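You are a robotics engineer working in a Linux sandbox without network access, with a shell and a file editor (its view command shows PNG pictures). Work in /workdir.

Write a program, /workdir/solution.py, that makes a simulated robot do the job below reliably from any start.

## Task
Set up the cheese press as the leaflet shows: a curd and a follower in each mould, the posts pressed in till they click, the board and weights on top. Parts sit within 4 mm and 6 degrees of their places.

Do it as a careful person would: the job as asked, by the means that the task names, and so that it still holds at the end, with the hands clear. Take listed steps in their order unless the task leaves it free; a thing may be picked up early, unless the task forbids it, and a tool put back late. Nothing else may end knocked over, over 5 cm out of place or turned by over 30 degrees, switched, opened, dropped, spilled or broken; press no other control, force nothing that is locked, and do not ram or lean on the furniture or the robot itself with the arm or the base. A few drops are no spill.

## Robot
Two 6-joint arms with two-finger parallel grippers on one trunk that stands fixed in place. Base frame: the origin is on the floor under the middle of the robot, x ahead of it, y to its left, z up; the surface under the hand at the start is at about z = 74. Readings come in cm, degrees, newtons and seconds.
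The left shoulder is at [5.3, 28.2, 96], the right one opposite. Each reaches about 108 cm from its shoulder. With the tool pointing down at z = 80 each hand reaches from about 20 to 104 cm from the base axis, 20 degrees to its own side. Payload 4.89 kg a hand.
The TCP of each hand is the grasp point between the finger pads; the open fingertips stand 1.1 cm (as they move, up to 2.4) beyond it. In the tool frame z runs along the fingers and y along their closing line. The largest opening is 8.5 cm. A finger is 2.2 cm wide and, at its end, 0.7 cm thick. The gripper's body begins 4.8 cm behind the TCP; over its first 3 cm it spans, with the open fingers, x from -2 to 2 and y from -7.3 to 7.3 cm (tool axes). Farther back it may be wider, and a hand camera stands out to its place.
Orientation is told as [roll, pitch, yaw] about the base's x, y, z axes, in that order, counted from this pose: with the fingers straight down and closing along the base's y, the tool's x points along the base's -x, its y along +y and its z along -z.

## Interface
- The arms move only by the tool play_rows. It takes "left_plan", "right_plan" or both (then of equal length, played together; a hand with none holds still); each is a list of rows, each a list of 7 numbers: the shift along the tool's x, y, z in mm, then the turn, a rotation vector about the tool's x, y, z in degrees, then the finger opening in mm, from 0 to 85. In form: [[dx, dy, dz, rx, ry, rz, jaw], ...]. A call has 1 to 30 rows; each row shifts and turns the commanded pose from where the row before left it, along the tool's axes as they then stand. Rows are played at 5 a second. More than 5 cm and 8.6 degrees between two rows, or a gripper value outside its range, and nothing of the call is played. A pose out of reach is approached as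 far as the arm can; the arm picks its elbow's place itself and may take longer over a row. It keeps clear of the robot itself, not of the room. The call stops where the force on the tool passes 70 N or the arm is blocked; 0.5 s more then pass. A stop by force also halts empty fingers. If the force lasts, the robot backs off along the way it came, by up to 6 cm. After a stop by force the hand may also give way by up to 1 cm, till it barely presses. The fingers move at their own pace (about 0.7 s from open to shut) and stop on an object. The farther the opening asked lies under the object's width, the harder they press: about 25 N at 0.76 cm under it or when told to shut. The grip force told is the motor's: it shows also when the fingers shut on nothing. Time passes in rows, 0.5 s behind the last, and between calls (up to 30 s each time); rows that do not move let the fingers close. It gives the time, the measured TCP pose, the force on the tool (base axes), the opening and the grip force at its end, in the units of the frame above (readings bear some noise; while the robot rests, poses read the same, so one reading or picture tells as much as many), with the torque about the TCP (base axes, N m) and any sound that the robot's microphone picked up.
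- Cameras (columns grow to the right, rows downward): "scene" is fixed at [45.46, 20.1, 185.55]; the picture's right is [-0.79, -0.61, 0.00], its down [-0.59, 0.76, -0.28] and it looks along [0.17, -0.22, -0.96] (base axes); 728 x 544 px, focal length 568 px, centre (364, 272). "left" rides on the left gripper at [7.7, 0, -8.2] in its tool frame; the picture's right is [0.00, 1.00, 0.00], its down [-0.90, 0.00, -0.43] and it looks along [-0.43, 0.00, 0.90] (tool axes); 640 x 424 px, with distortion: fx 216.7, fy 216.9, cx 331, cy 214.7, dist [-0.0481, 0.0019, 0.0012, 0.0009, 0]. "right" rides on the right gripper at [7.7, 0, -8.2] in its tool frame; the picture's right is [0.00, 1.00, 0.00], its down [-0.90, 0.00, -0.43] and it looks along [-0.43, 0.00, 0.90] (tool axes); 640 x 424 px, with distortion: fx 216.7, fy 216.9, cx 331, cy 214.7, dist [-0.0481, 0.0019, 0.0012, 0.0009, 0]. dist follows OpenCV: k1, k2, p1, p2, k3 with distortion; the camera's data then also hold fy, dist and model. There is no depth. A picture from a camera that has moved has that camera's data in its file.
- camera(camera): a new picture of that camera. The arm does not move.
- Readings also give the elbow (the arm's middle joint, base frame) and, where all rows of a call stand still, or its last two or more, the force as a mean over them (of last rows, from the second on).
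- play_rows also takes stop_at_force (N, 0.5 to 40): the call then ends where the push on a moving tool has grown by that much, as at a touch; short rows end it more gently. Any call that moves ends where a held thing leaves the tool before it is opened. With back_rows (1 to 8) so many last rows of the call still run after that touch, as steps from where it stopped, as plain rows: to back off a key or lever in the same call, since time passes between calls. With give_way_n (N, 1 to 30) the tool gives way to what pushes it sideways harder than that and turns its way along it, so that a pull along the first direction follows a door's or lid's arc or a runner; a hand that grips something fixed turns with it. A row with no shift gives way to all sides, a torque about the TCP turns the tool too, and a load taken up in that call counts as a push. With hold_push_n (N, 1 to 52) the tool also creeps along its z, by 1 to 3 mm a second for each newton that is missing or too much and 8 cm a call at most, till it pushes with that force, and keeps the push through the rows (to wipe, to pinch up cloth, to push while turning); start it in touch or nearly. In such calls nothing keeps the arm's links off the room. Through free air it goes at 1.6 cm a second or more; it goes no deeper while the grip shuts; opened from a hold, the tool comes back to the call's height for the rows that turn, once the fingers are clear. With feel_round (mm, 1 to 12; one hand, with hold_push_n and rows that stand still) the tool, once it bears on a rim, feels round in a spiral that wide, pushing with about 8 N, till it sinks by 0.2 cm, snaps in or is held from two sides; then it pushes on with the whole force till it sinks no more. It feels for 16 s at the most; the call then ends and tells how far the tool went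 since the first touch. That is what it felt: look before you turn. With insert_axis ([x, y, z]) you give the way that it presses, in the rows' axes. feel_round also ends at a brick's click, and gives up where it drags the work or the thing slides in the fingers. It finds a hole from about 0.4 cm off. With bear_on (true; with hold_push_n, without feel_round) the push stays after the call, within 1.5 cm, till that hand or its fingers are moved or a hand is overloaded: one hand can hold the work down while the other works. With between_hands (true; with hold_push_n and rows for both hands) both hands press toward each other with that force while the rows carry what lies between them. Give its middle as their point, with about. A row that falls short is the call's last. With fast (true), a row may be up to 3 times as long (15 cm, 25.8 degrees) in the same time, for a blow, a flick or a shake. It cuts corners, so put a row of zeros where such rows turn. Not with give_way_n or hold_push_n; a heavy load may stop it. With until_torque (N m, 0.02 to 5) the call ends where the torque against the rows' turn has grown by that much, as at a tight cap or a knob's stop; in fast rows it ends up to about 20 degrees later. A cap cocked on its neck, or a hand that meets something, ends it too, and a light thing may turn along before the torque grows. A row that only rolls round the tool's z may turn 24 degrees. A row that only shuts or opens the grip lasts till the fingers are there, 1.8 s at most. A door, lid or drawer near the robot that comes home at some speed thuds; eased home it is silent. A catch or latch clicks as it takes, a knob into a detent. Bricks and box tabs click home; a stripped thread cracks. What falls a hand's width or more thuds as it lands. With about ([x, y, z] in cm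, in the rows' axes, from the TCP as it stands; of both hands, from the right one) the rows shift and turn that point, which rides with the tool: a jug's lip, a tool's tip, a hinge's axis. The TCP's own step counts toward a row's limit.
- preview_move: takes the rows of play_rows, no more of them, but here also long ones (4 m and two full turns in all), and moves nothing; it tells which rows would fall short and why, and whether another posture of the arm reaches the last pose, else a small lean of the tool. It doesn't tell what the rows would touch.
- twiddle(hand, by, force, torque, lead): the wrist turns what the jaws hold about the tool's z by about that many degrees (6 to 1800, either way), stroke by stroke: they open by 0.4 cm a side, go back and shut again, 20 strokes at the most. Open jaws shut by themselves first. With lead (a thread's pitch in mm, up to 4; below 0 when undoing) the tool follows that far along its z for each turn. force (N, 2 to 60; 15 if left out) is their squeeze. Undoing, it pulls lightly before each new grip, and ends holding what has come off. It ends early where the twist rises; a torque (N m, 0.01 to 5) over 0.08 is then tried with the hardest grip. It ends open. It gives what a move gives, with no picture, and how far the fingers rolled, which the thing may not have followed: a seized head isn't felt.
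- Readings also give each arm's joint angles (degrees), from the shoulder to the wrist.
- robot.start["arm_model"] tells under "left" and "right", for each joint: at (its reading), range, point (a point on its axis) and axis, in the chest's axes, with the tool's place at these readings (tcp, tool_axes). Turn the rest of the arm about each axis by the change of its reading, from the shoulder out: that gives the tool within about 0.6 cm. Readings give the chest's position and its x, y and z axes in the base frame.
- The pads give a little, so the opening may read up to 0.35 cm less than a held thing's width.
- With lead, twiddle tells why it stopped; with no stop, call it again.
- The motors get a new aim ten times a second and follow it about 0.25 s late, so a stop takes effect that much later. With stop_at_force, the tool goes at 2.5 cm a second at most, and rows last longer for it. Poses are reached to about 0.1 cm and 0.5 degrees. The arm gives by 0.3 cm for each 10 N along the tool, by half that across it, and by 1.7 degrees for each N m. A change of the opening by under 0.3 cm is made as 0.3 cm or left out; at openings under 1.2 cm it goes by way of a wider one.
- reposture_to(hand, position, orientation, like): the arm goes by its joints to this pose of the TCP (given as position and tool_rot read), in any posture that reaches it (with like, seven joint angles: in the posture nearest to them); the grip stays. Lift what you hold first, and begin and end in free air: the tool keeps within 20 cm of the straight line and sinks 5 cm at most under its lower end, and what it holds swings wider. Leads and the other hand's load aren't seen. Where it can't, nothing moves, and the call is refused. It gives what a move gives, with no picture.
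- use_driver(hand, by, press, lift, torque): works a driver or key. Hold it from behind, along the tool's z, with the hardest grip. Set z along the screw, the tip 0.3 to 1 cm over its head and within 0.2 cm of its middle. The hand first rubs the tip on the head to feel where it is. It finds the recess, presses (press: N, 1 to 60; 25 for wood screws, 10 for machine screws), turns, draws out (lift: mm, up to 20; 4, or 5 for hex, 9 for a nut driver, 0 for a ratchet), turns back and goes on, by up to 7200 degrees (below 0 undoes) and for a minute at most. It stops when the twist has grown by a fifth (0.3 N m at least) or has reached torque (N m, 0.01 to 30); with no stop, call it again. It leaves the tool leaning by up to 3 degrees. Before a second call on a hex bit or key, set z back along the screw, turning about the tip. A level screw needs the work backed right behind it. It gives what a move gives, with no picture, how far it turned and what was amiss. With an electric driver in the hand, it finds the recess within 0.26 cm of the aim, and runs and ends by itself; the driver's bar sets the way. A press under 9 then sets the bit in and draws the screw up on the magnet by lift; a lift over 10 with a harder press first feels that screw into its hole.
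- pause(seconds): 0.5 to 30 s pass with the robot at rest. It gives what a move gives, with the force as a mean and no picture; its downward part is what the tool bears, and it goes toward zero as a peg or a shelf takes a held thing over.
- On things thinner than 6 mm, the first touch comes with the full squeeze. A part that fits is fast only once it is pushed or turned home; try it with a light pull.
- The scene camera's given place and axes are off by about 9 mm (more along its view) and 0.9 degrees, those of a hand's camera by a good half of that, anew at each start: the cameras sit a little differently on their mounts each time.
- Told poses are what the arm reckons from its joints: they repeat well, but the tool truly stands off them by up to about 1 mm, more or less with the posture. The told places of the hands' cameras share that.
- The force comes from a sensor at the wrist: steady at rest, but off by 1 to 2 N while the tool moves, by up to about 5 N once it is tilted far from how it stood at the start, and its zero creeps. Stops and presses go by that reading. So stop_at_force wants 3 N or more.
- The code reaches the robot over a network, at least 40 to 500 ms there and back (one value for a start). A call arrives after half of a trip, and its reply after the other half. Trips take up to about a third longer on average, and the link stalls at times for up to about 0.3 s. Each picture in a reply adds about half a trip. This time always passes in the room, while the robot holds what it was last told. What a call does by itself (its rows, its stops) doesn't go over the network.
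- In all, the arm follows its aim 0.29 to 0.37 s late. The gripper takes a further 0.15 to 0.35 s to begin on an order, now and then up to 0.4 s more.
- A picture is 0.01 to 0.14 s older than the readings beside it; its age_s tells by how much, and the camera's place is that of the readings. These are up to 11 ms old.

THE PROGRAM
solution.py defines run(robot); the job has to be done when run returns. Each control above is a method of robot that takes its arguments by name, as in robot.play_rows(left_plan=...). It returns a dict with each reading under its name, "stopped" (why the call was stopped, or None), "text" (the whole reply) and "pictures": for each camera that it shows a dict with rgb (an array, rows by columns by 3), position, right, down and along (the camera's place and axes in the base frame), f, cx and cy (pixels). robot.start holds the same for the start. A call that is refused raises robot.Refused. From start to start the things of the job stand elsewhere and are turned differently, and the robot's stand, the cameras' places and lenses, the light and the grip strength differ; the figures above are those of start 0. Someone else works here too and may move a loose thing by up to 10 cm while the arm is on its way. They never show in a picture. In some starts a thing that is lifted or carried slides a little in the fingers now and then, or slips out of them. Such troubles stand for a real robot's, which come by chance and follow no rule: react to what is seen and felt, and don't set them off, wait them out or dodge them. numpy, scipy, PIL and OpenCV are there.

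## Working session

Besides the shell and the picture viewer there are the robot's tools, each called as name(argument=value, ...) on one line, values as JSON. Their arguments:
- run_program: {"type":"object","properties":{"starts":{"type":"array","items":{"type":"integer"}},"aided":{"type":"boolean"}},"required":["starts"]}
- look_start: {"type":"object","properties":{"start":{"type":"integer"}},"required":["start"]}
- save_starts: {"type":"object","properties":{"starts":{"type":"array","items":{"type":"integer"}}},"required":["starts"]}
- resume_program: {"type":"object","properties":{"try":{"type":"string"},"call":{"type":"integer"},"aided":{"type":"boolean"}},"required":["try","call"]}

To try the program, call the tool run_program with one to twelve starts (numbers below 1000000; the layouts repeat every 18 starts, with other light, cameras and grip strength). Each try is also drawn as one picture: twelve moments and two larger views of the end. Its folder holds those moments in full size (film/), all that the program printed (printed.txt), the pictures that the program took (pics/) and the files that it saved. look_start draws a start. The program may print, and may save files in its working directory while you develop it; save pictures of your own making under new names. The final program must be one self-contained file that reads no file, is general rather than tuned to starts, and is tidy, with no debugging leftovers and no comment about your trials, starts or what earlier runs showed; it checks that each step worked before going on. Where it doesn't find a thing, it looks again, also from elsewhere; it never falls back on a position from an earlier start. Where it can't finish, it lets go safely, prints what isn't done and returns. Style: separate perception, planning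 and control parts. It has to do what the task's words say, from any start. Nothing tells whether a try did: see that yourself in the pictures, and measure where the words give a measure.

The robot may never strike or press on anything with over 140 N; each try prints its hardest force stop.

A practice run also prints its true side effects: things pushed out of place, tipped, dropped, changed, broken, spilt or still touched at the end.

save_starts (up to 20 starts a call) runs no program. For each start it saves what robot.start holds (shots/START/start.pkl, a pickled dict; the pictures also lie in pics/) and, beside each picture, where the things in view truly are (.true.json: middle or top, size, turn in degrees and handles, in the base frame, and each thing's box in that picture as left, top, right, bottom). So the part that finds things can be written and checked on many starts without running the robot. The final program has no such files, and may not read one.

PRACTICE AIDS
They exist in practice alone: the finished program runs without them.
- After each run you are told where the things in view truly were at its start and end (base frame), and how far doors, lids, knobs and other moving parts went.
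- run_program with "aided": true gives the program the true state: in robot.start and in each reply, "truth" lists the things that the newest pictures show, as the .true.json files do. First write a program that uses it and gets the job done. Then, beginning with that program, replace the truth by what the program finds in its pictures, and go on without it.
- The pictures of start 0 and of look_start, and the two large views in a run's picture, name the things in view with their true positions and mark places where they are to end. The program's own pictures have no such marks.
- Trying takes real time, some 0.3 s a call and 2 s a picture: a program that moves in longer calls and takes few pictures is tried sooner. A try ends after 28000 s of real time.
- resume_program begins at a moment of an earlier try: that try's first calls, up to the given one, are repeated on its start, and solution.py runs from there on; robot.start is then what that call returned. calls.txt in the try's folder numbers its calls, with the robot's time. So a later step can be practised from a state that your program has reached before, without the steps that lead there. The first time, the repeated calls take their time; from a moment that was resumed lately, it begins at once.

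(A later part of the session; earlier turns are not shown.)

View /workdir/pics/a.png

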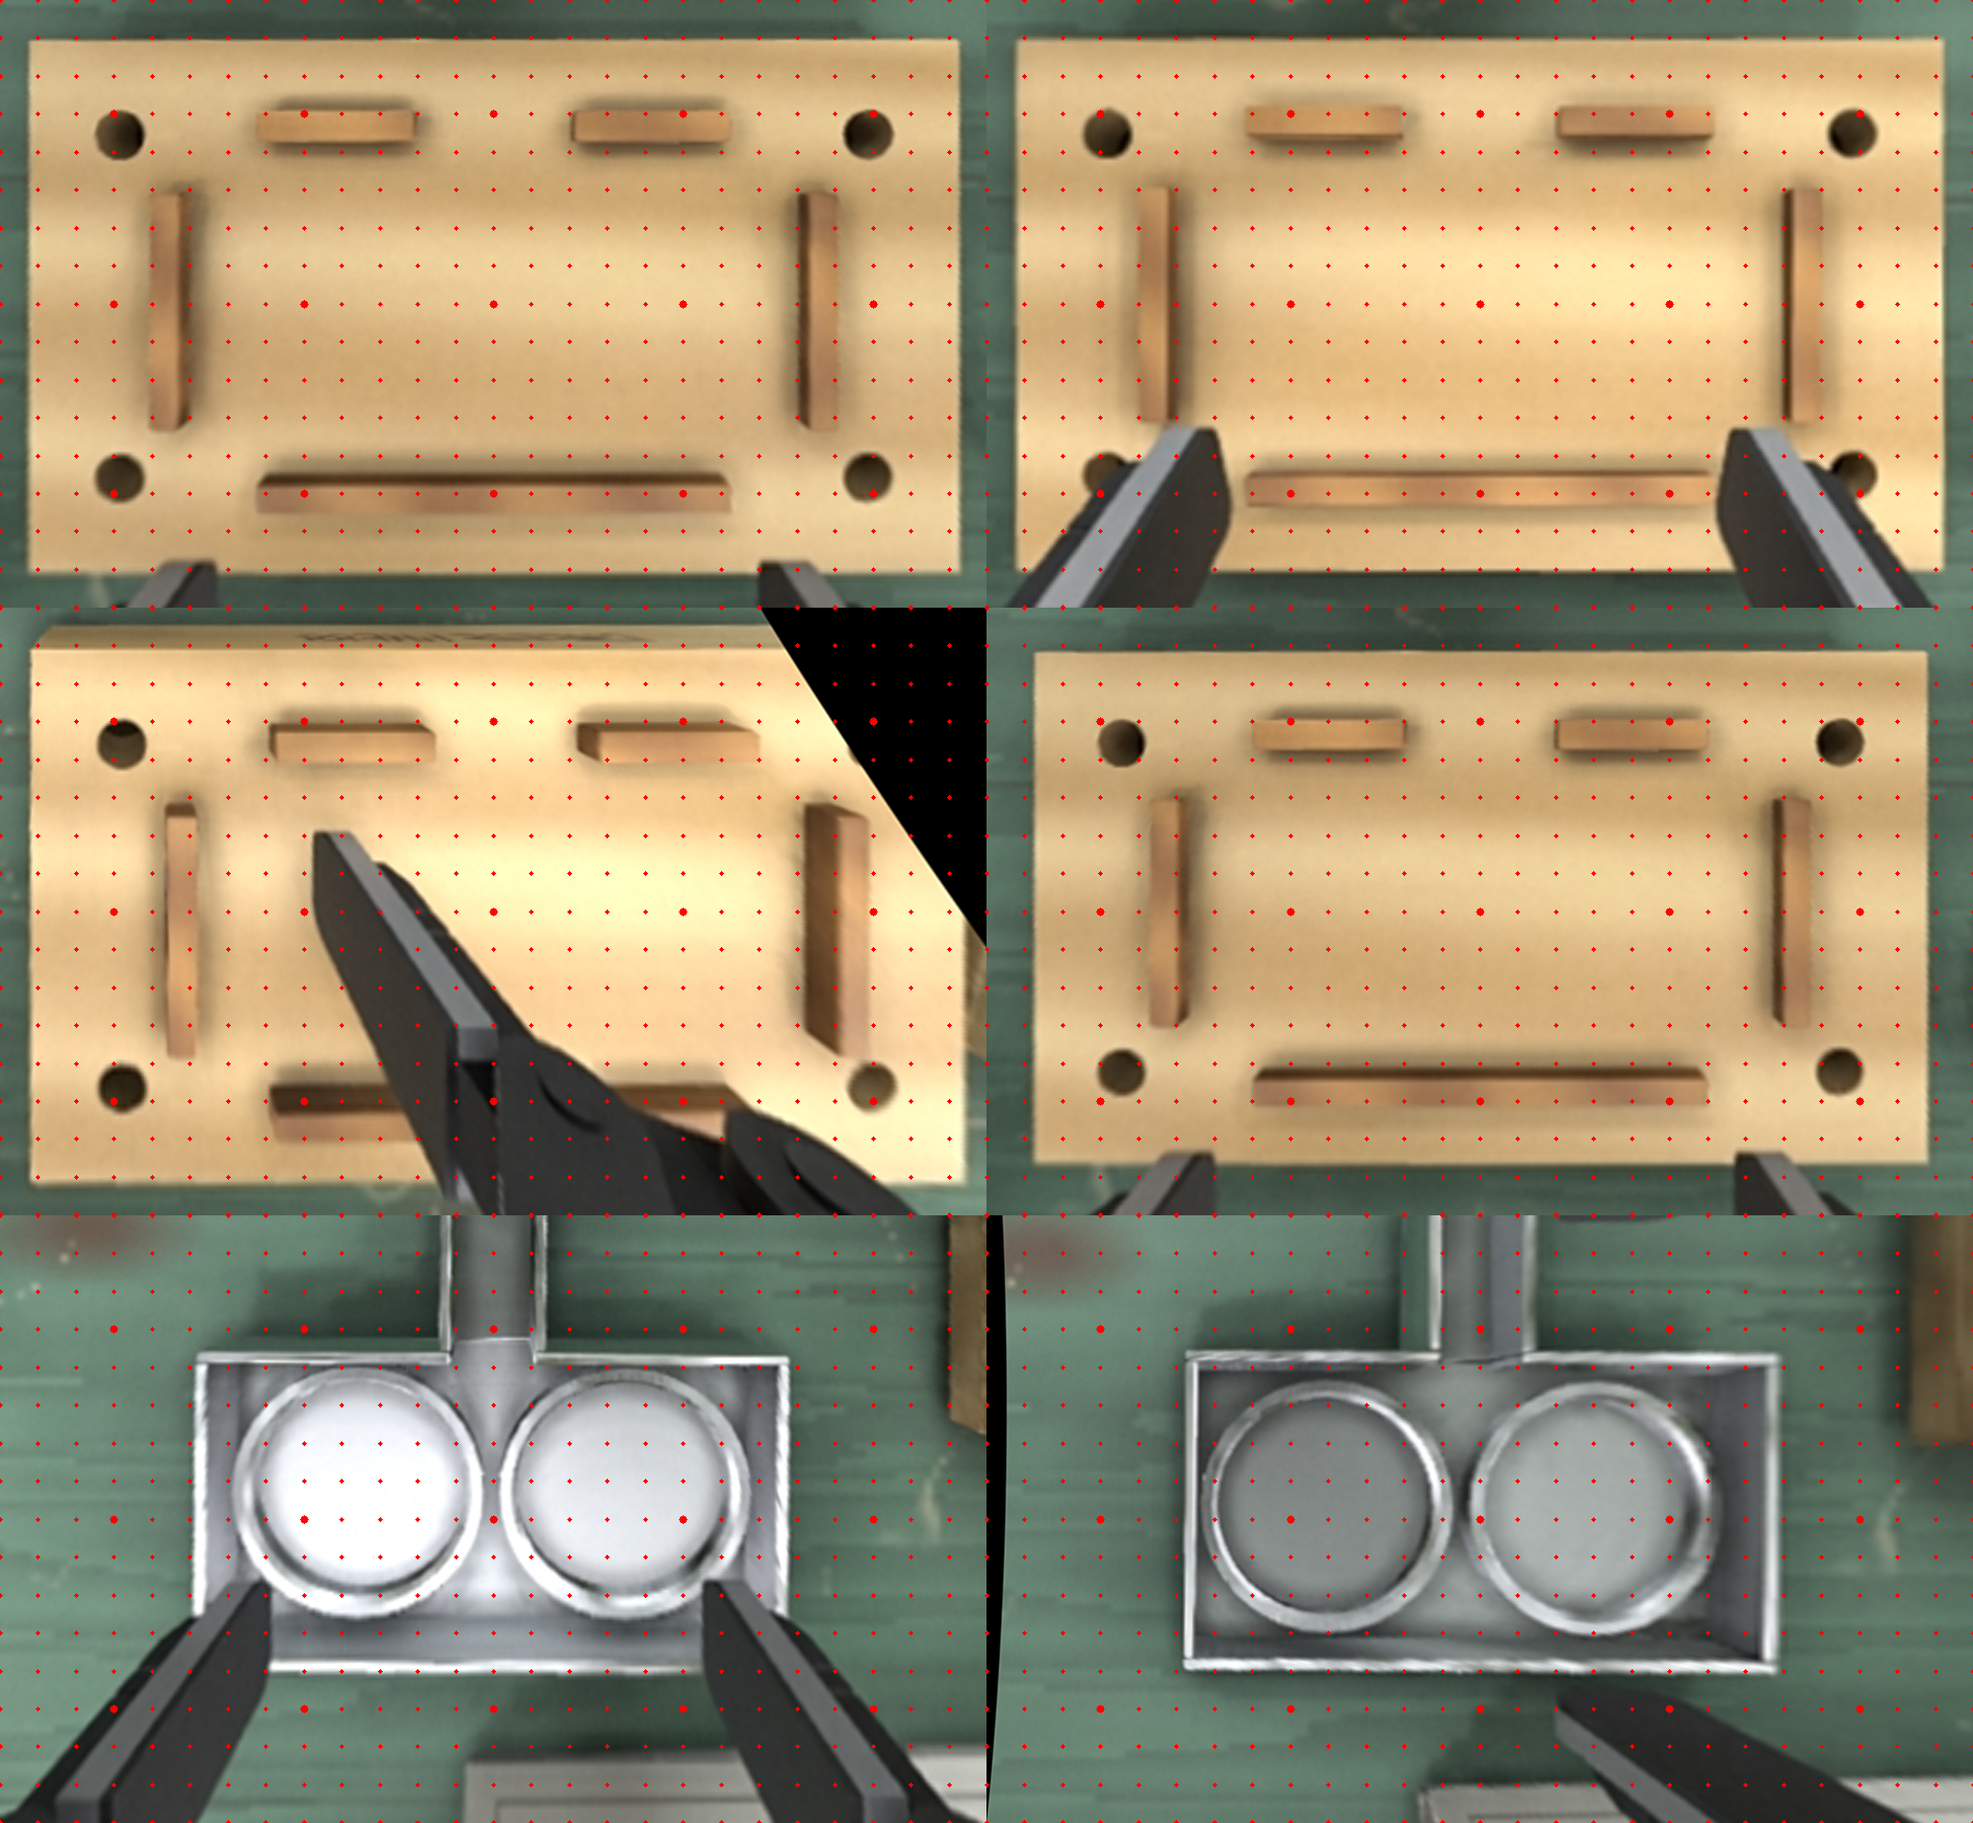

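```bash
cd /workdir; cat > dev/lib1.py <<'E'
import numpy as np, pickle, time
from scipy.spatial.transform import Rotation as Rot
np.set_printoptions(precision=2,suppress=True,linewidth=200)
DOWN=np.diag([-1.,1.,-1.])
def Rof(rpy): return Rot.from_euler('xyz',rpy,degrees=True).as_matrix()@DOWN
def extra(rep):
    return ' | '.join(l for l in rep['text'].split('\n') if not l.startswith(('left_','right_','t:','chest','left joints','right joints')))
class Arm:
    def __init__(s,robot,side):
        s.r=robot; s.side=side; s.upd(robot.start); s.jaw=85.; s.ap=s.p.copy(); s.aR=s.R.copy()
    def upd(s,rep):
        s.rep=rep
        s.p=np.array(rep[s.side+'_position'],float); s.R=Rof(rep[s.side+'_tool_rot'])
        s.F=np.array(rep[s.side+'_contact_force']); s.w=rep[s.side+'_gripper_width']
    def rows(s,p0,R0,p1,R1,jaw,step=4.5,turn=8):
        rv=Rot.from_matrix(R0.T@R1).as_rotvec()
        n=max(1,int(np.ceil(max(np.linalg.norm(p1-p0)/step,np.degrees(np.linalg.norm(rv))/turn))))
        out=[];R=R0
        for i in range(n):
            out.append([*(R.T@(p1-p0)/n*10),*np.degrees(rv/n),jaw]); R=R@Rot.from_rotvec(rv/n).as_matrix()
        return [[float(x) for x in r] for r in out]
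    def play(s,rows,tag='',**k):
        for i in range(0,len(rows),30):
            rep=s.r.play_rows(**{s.side+'_plan':rows[i:i+30]},**k); s.upd(rep)
            if rep['stopped']: break
        if rep['stopped'] or 'hold_push_n' in k: s.ap=s.p.copy(); s.aR=s.R.copy()
        print(s.side[0],tag,'->',s.p,rep[s.side+'_tool_rot'],'F',s.F,rep[s.side+'_ft_torque'],'w',s.w,rep[s.side+'_grasp_force'],'t',rep['t'],rep['stopped'],extra(rep))
        return rep
    def still(s,n): return [[0,0,0,0,0,0,s.jaw]]*n
    def go(s,p,rpy=None,jaw=None,step=4.5,rest=2,**k):
        if jaw is not None: s.jaw=jaw
        p=np.array(p,float);R=s.aR if rpy is None else Rof(rpy)
        rows=s.rows(s.ap,s.aR,p,R,s.jaw,step)+s.still(rest); s.ap=p;s.aR=R
        return s.play(rows,f'go {p} {rpy}',**k)
    def z(s,z,**k): return s.go([*s.ap[:2],z],**k)
    def grip(s,j,n=3):
        s.jaw=float(j); return s.play(s.still(n),f'grip {j}')
N=[0]
def shot(robot,cam,name,show=None):
    rep=robot.camera(camera=cam)
    pickle.dump({'pic':rep['pictures'][cam],'truth':rep.get('truth'),'text':rep['text']},open(f'{N[0]:02d}_{name}.pkl','wb')); N[0]+=1
    if show: print('   TRUTH',name,[(t['centre'],t['yaw'],t['tilt'],t['foot_top_z']) for t in rep['truth'] if show in t['name']])
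    return rep
def tip(w): return -3.28+np.sqrt(32.66-(w/2-.58)**2)
def loc(t,x,y):
    a=np.radians(t['yaw']); return np.array(t['centre'][:2])+[x*np.cos(a)-y*np.sin(a),x*np.sin(a)+y*np.cos(a)]
E
cat dev/lib1.py > solution.py; cat >> solution.py <<'E'
def run(robot):
    L=Arm(robot,'left');R=Arm(robot,'right')
    L.go([35,55,105],[0,0,0]);R.go([35,-60,105],[0,0,0])
    T=shot(robot,'scene','s')['truth']
    g=lambda n:[t for t in T if n in t['name']]
    base=g('base')[0];pan=g('pan')[0]
    # pan by back wall (pan yaw -76; base 174)
    p=loc(pan,0,6.5-.12);y0=pan['yaw']+180
    R.go([*p,90],[0,0,y0],jaw=25);shot(robot,'right','prepan');R.z(74.9+2.43,step=2);shot(robot,'right','atpan');R.grip(0);R.z(88,step=2);shot(robot,'right','heldpan','pan')
    q=loc(base,0,4.2-.12);y1=y0+(base['yaw']-360-pan['yaw'])
    R.go([*q,88],[0,0,y1]);R.z(81.5,step=2);shot(robot,'right','overbase','pan');R.z(79.8,step=.2,stop_at_force=5);shot(robot,'right','on','pan');R.grip(15);R.z(92);T2=shot(robot,'right','placedpan','pan')
    for m,x in zip(g('mould'),(-3.85,3.85)):
        R.go([*m['centre'][:2],92],[0,0,0],jaw=85);shot(robot,'right','premould');R.z(80.6,step=2)
        for j in (64,60,57,54):R.grip(j)
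        R.z(92,step=2);shot(robot,'right','heldmould','mould')
        R.go([*loc(base,x,0),92]);R.z(85.5,step=2);shot(robot,'right','overpan','mould');R.z(83.3,step=.2,stop_at_force=5);shot(robot,'right','on','mould');R.grip(72);R.z(92);shot(robot,'right','placedmould','mould')
    for m,x,js in zip(g('curd'),(-3.85,3.85),((55,52,49,46),(54,51,48,45,42,0))):
        R.go([*m['centre'][:2],92],[0,0,0],jaw=85);shot(robot,'right','precurd');R.z(m['foot_top_z'][1]+2.1-1.5,step=2)
        for j in js:R.grip(j)
        R.z(92,step=2);shot(robot,'right','heldcurd','curd')
        R.go([*loc(base,x,0),92]);R.z(89,step=2);shot(robot,'right','overmould','curd');R.z(86.2,step=.3,stop_at_force=5);shot(robot,'right','on','curd');R.grip(60);R.z(92);shot(robot,'right','placedcurd','curd')
    for m,x in zip(g('follower'),(-3.85,3.85)):
        R.go([*m['centre'][:2],95],[0,0,0],jaw=60);shot(robot,'right','prefol');R.z(79.8,step=2);R.grip(0)
        R.z(95,step=2);shot(robot,'right','heldfol','foll')
        R.go([*loc(base,x,0),95]);R.z(90.5,step=2);shot(robot,'right','overmould','foll');R.z(86.5,step=.3,stop_at_force=4);shot(robot,'right','on','foll');R.grip(45);R.z(95);shot(robot,'right','placedfol','foll')
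    R.go([35,-60,105],[0,0,0])
    for k,(m,h) in enumerate(zip(g('post'),((-9.8,4.5),(9.8,4.5),(-9.8,-4.5),(9.8,-4.5)))):
        L.go([*m['centre'][:2],98],[0,0,0],jaw=40);shot(robot,'left','prepost');L.z(90.4,step=2);L.grip(0)
        L.z(108,step=2);shot(robot,'left','heldpost','post')
        L.go([*loc(base,*h),108]);L.z(93,step=2);shot(robot,'left','overhole','post');L.z(89.5,step=.2,stop_at_force=6);shot(robot,'left','on','post')
        if k%2: L.play(L.still(10),'feel',hold_push_n=40,feel_round=4)
        else:
            for f in (10,20,30,45): L.play(L.still(6),f'push {f}',hold_push_n=f)
        shot(robot,'left','pushed','post')
        L.grip(40);L.z(98);shot(robot,'left','placedpost','post')
    b=g('board')[0]
    L.go([*b['centre'][:2],98],[0,0,45],jaw=40);shot(robot,'left','preboard');L.z(78.3,step=2);L.grip(0);L.z(98,step=2);shot(robot,'left','heldboard','board')
    L.go([*base['centre'][:2],98],[0,0,45+base['yaw']-360-b['yaw']]);shot(robot,'left','overposts','board');L.z(90,step=.3,stop_at_force=6);shot(robot,'left','on','board');L.grip(40);L.z(100);shot(robot,'left','placedboard','board')
    for m,x in zip(g('weight'),(0,-6.2,6.2)):
        L.go([*m['centre'][:2],100],[0,0,90],jaw=85);shot(robot,'left','prew');L.z(76.6,step=2);L.grip(0)
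        L.z(100,step=2);shot(robot,'left','heldw','weight')
        L.go([*loc(base,x,0),100],[0,0,-6]);L.z(95.5,step=2);shot(robot,'left','overpeg','weight');L.z(90,step=.3,stop_at_force=6);shot(robot,'left','on','weight');L.grip(70);L.z(100);shot(robot,'left','placedw','weight')
    L.go([35,55,105],[0,0,0])
E
```

```text
(no output)
```

run_program(starts=[7], aided=true)

```text
start 7: the program ran to its end; ended at 465 s after 243 calls; force stops 0; side effects: cp curd1 broken; picture: runs/003_start7/film.png
truly, at the start (base frame, cm): cheese press base middle [64.4, -0.1, 75.8], turned 174.0 degrees; drip pan middle [72.5, -27.8, 75.0], turned -76.0 degrees; cheese mould middle [56.5, -20.0, 77.3], turned -22.0 degrees; curd round middle [44.2, -27.4, 76.8], turned 95.0 degrees; follower middle [50.6, -44.6, 76.9], turned -108.0 degrees; cheese mould middle [67.1, -43.6, 77.3], turned -18.0 degrees; curd round middle [44.4, -9.4, 76.0], turned -142.0 degrees; follower middle [58.8, -30.1, 76.9], turned -172.0 degrees; pressing board middle [63.5, 22.0, 76.4], turned -87.0 degrees; iron weight middle [44.4, 45.9, 75.3], turned -99.0 degrees; iron weight middle [44.0, 36.4, 75.3], turned 94.0 degrees; iron weight middle [46.7, 21.2, 75.3], turned 132.0 degrees; press post middle [76.0, 30.0, 83.1], turned -91.0 degrees; press post middle [76.0, 25.0, 83.1], turned -91.0 degrees; press post middle [75.9, 20.0, 83.1], turned -91.0 degrees; press post middle [75.8, 15.0, 83.1], turned -91.0 degrees
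truly, at the end (base frame, cm): cheese press base middle [64.5, -0.1, 75.8], turned 174.0 degrees; drip pan middle [64.6, 2.1, 78.0], turned 174.0 degrees; cheese mould middle [64.1, -23.6, 77.3], turned -23.0 degrees; curd round middle [68.2, -0.5, 79.4], turned 98.0 degrees; follower middle [68.1, -0.4, 84.3], turned -107.0 degrees; cheese mould middle [60.7, 0.3, 80.7], turned -17.0 degrees; follower middle [60.6, 0.2, 84.7], turned -171.0 degrees; pressing board middle [64.6, -0.3, 89.8], turned 174.0 degrees; iron weight middle [64.6, -0.3, 90.2], turned 160.0 degrees; iron weight middle [70.6, -0.9, 89.9], turned -2.0 degrees; iron weight middle [56.0, -0.8, 91.8], turned 54.0 degrees; press post middle [73.7, -5.6, 83.6], turned -101.0 degrees; press post middle [59.2, -21.7, 74.8], turned -66.0 degrees; press post middle [74.7, 3.3, 83.7], turned -103.0 degrees; press post middle [55.2, 5.4, 83.7], turned -83.0 degrees
.66 99.97] [0.1, 0.1, -6.0] F [ 0.2 -0.6 -0.8] [0.08, 0.0, 0.01] w 7.04 0.1 t 434.1 None 
   TRUTH placedw [([64.6, -0.1, 90.1], 160.0, 3, [88.6, 91.6]), ([70.6, -0.7, 89.9], -2.0, 3, [88.4, 91.3]), ([46.7, 21.2, 75.3], 132.0, 0, [74.0, 76.7])]
l go [ 46.7  21.2 100. ] [0, 0, 90] -> [ 46.66  21.24 100.02] [0.0, 0.1, 89.8] F [ 0.2 -0.8 -0.5] [0.11, 0.01, 0.02] w 8.52 0.0 t 438.3 None 
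l go [46.7 21.2 76.6] None -> [46.54 21.21 76.59] [0.0, 0.1, 89.8] F [ 0.3 -0.5 -0.4] [0.08, 0.0, 0.01] w 8.52 0.1 t 442.4 None 
l grip 0 -> [46.55 21.21 76.61] [0.0, 0.1, 89.8] F [-1.  -0.5  1.3] [0.08, 0.17, -0.01] w 5.36 28.6 t 444.5 None 
l go [ 46.7  21.2 100. ] None -> [46.65 21.24 99.99] [0.0, 0.1, 89.8] F [ 0.1 -0.8 -4.8] [0.13, -0.02, -0.01] w 5.36 29.0 t 448.2 None 
   TRUTH heldw [([64.6, -0.1, 90.1], 160.0, 3, [88.6, 91.6]), ([70.6, -0.7, 89.9], -2.0, 3, [88.4, 91.3]), ([46.7, 21.3, 98.8], 132.0, 0, [97.4, 100.1])]
l go [ 58.23   0.55 100.  ] [0, 0, -6] -> [ 58.19   0.64 100.01] [-0.2, 0.2, -6.1] F [ 0.5 -0.1 -4.4] [0.02, 0.04, 0.01] w 5.36 28.5 t 452.2 None 
l go [58.23  0.55 95.5 ] None -> [58.19  0.66 95.57] [-0.2, 0.2, -6.0] F [ 0.  -0.7 -4.3] [0.12, -0.04, 0.0] w 5.36 29.1 t 454.1 None 
   TRUTH overpeg [([64.6, -0.1, 90.1], 160.0, 3, [88.6, 91.6]), ([70.6, -0.7, 89.9], -2.0, 3, [88.4, 91.3]), ([58.2, 0.7, 94.3], 36.0, 0, [93.0, 95.7])]
l go [58.23  0.55 90.  ] None -> [58.2   0.59 95.06] [-0.2, 0.2, -6.0] F [ 0.8 -0.1 -1.4] [-0.01, -0.01, 0.03] w 5.36 29.3 t 456.1 stopped in row 5 (left hand): the force on the tool changed by as much as was asked; the commanded pose now lies on the row's line, as far along as the tool got stopped in row 5 (left hand): the force on the tool changed by as much as was asked; the commanded pose now lies on the row's line, as far along as the tool got
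   TRUTH on [([64.6, -0.2, 90.1], 160.0, 3, [88.6, 91.6]), ([70.6, -0.8, 89.8], -2.0, 3, [88.3, 91.4]), ([58.2, 0.6, 93.8], 36.0, 0, [92.5, 95.2])]
l grip 70 -> [58.18  0.59 95.01] [-0.3, 0.2, -6.0] F [ 0.4 -0.2  0. ] [0.03, 0.0, 0.02] w 7.04 0.1 t 458.5 None 
l go [ 58.2    0.59 100.  ] None -> [58.18  0.59 99.95] [-0.3, 0.2, -6.0] F [ 0.  -0.6 -0.7] [0.1, -0.04, 0.01] w 7.04 0.0 t 460.2 None 
   TRUTH placedw [([64.6, -0.3, 90.2], 160.0, 3, [88.6, 91.7]), ([70.6, -0.9, 89.9], -2.0, 3, [88.3, 91.4]), ([56.0, -0.8, 91.8], 54.0, 87, [88.4, 95.3])]
l go [ 35.  55. 105.] [0, 0, 0] -> [ 34.96  54.97 104.88] [0.1, -0.1, 0.1] F [-0.1 -0.8 -0.7] [0.11, -0.07, 0.01] w 7.04 0.0 t 464.6 None
```

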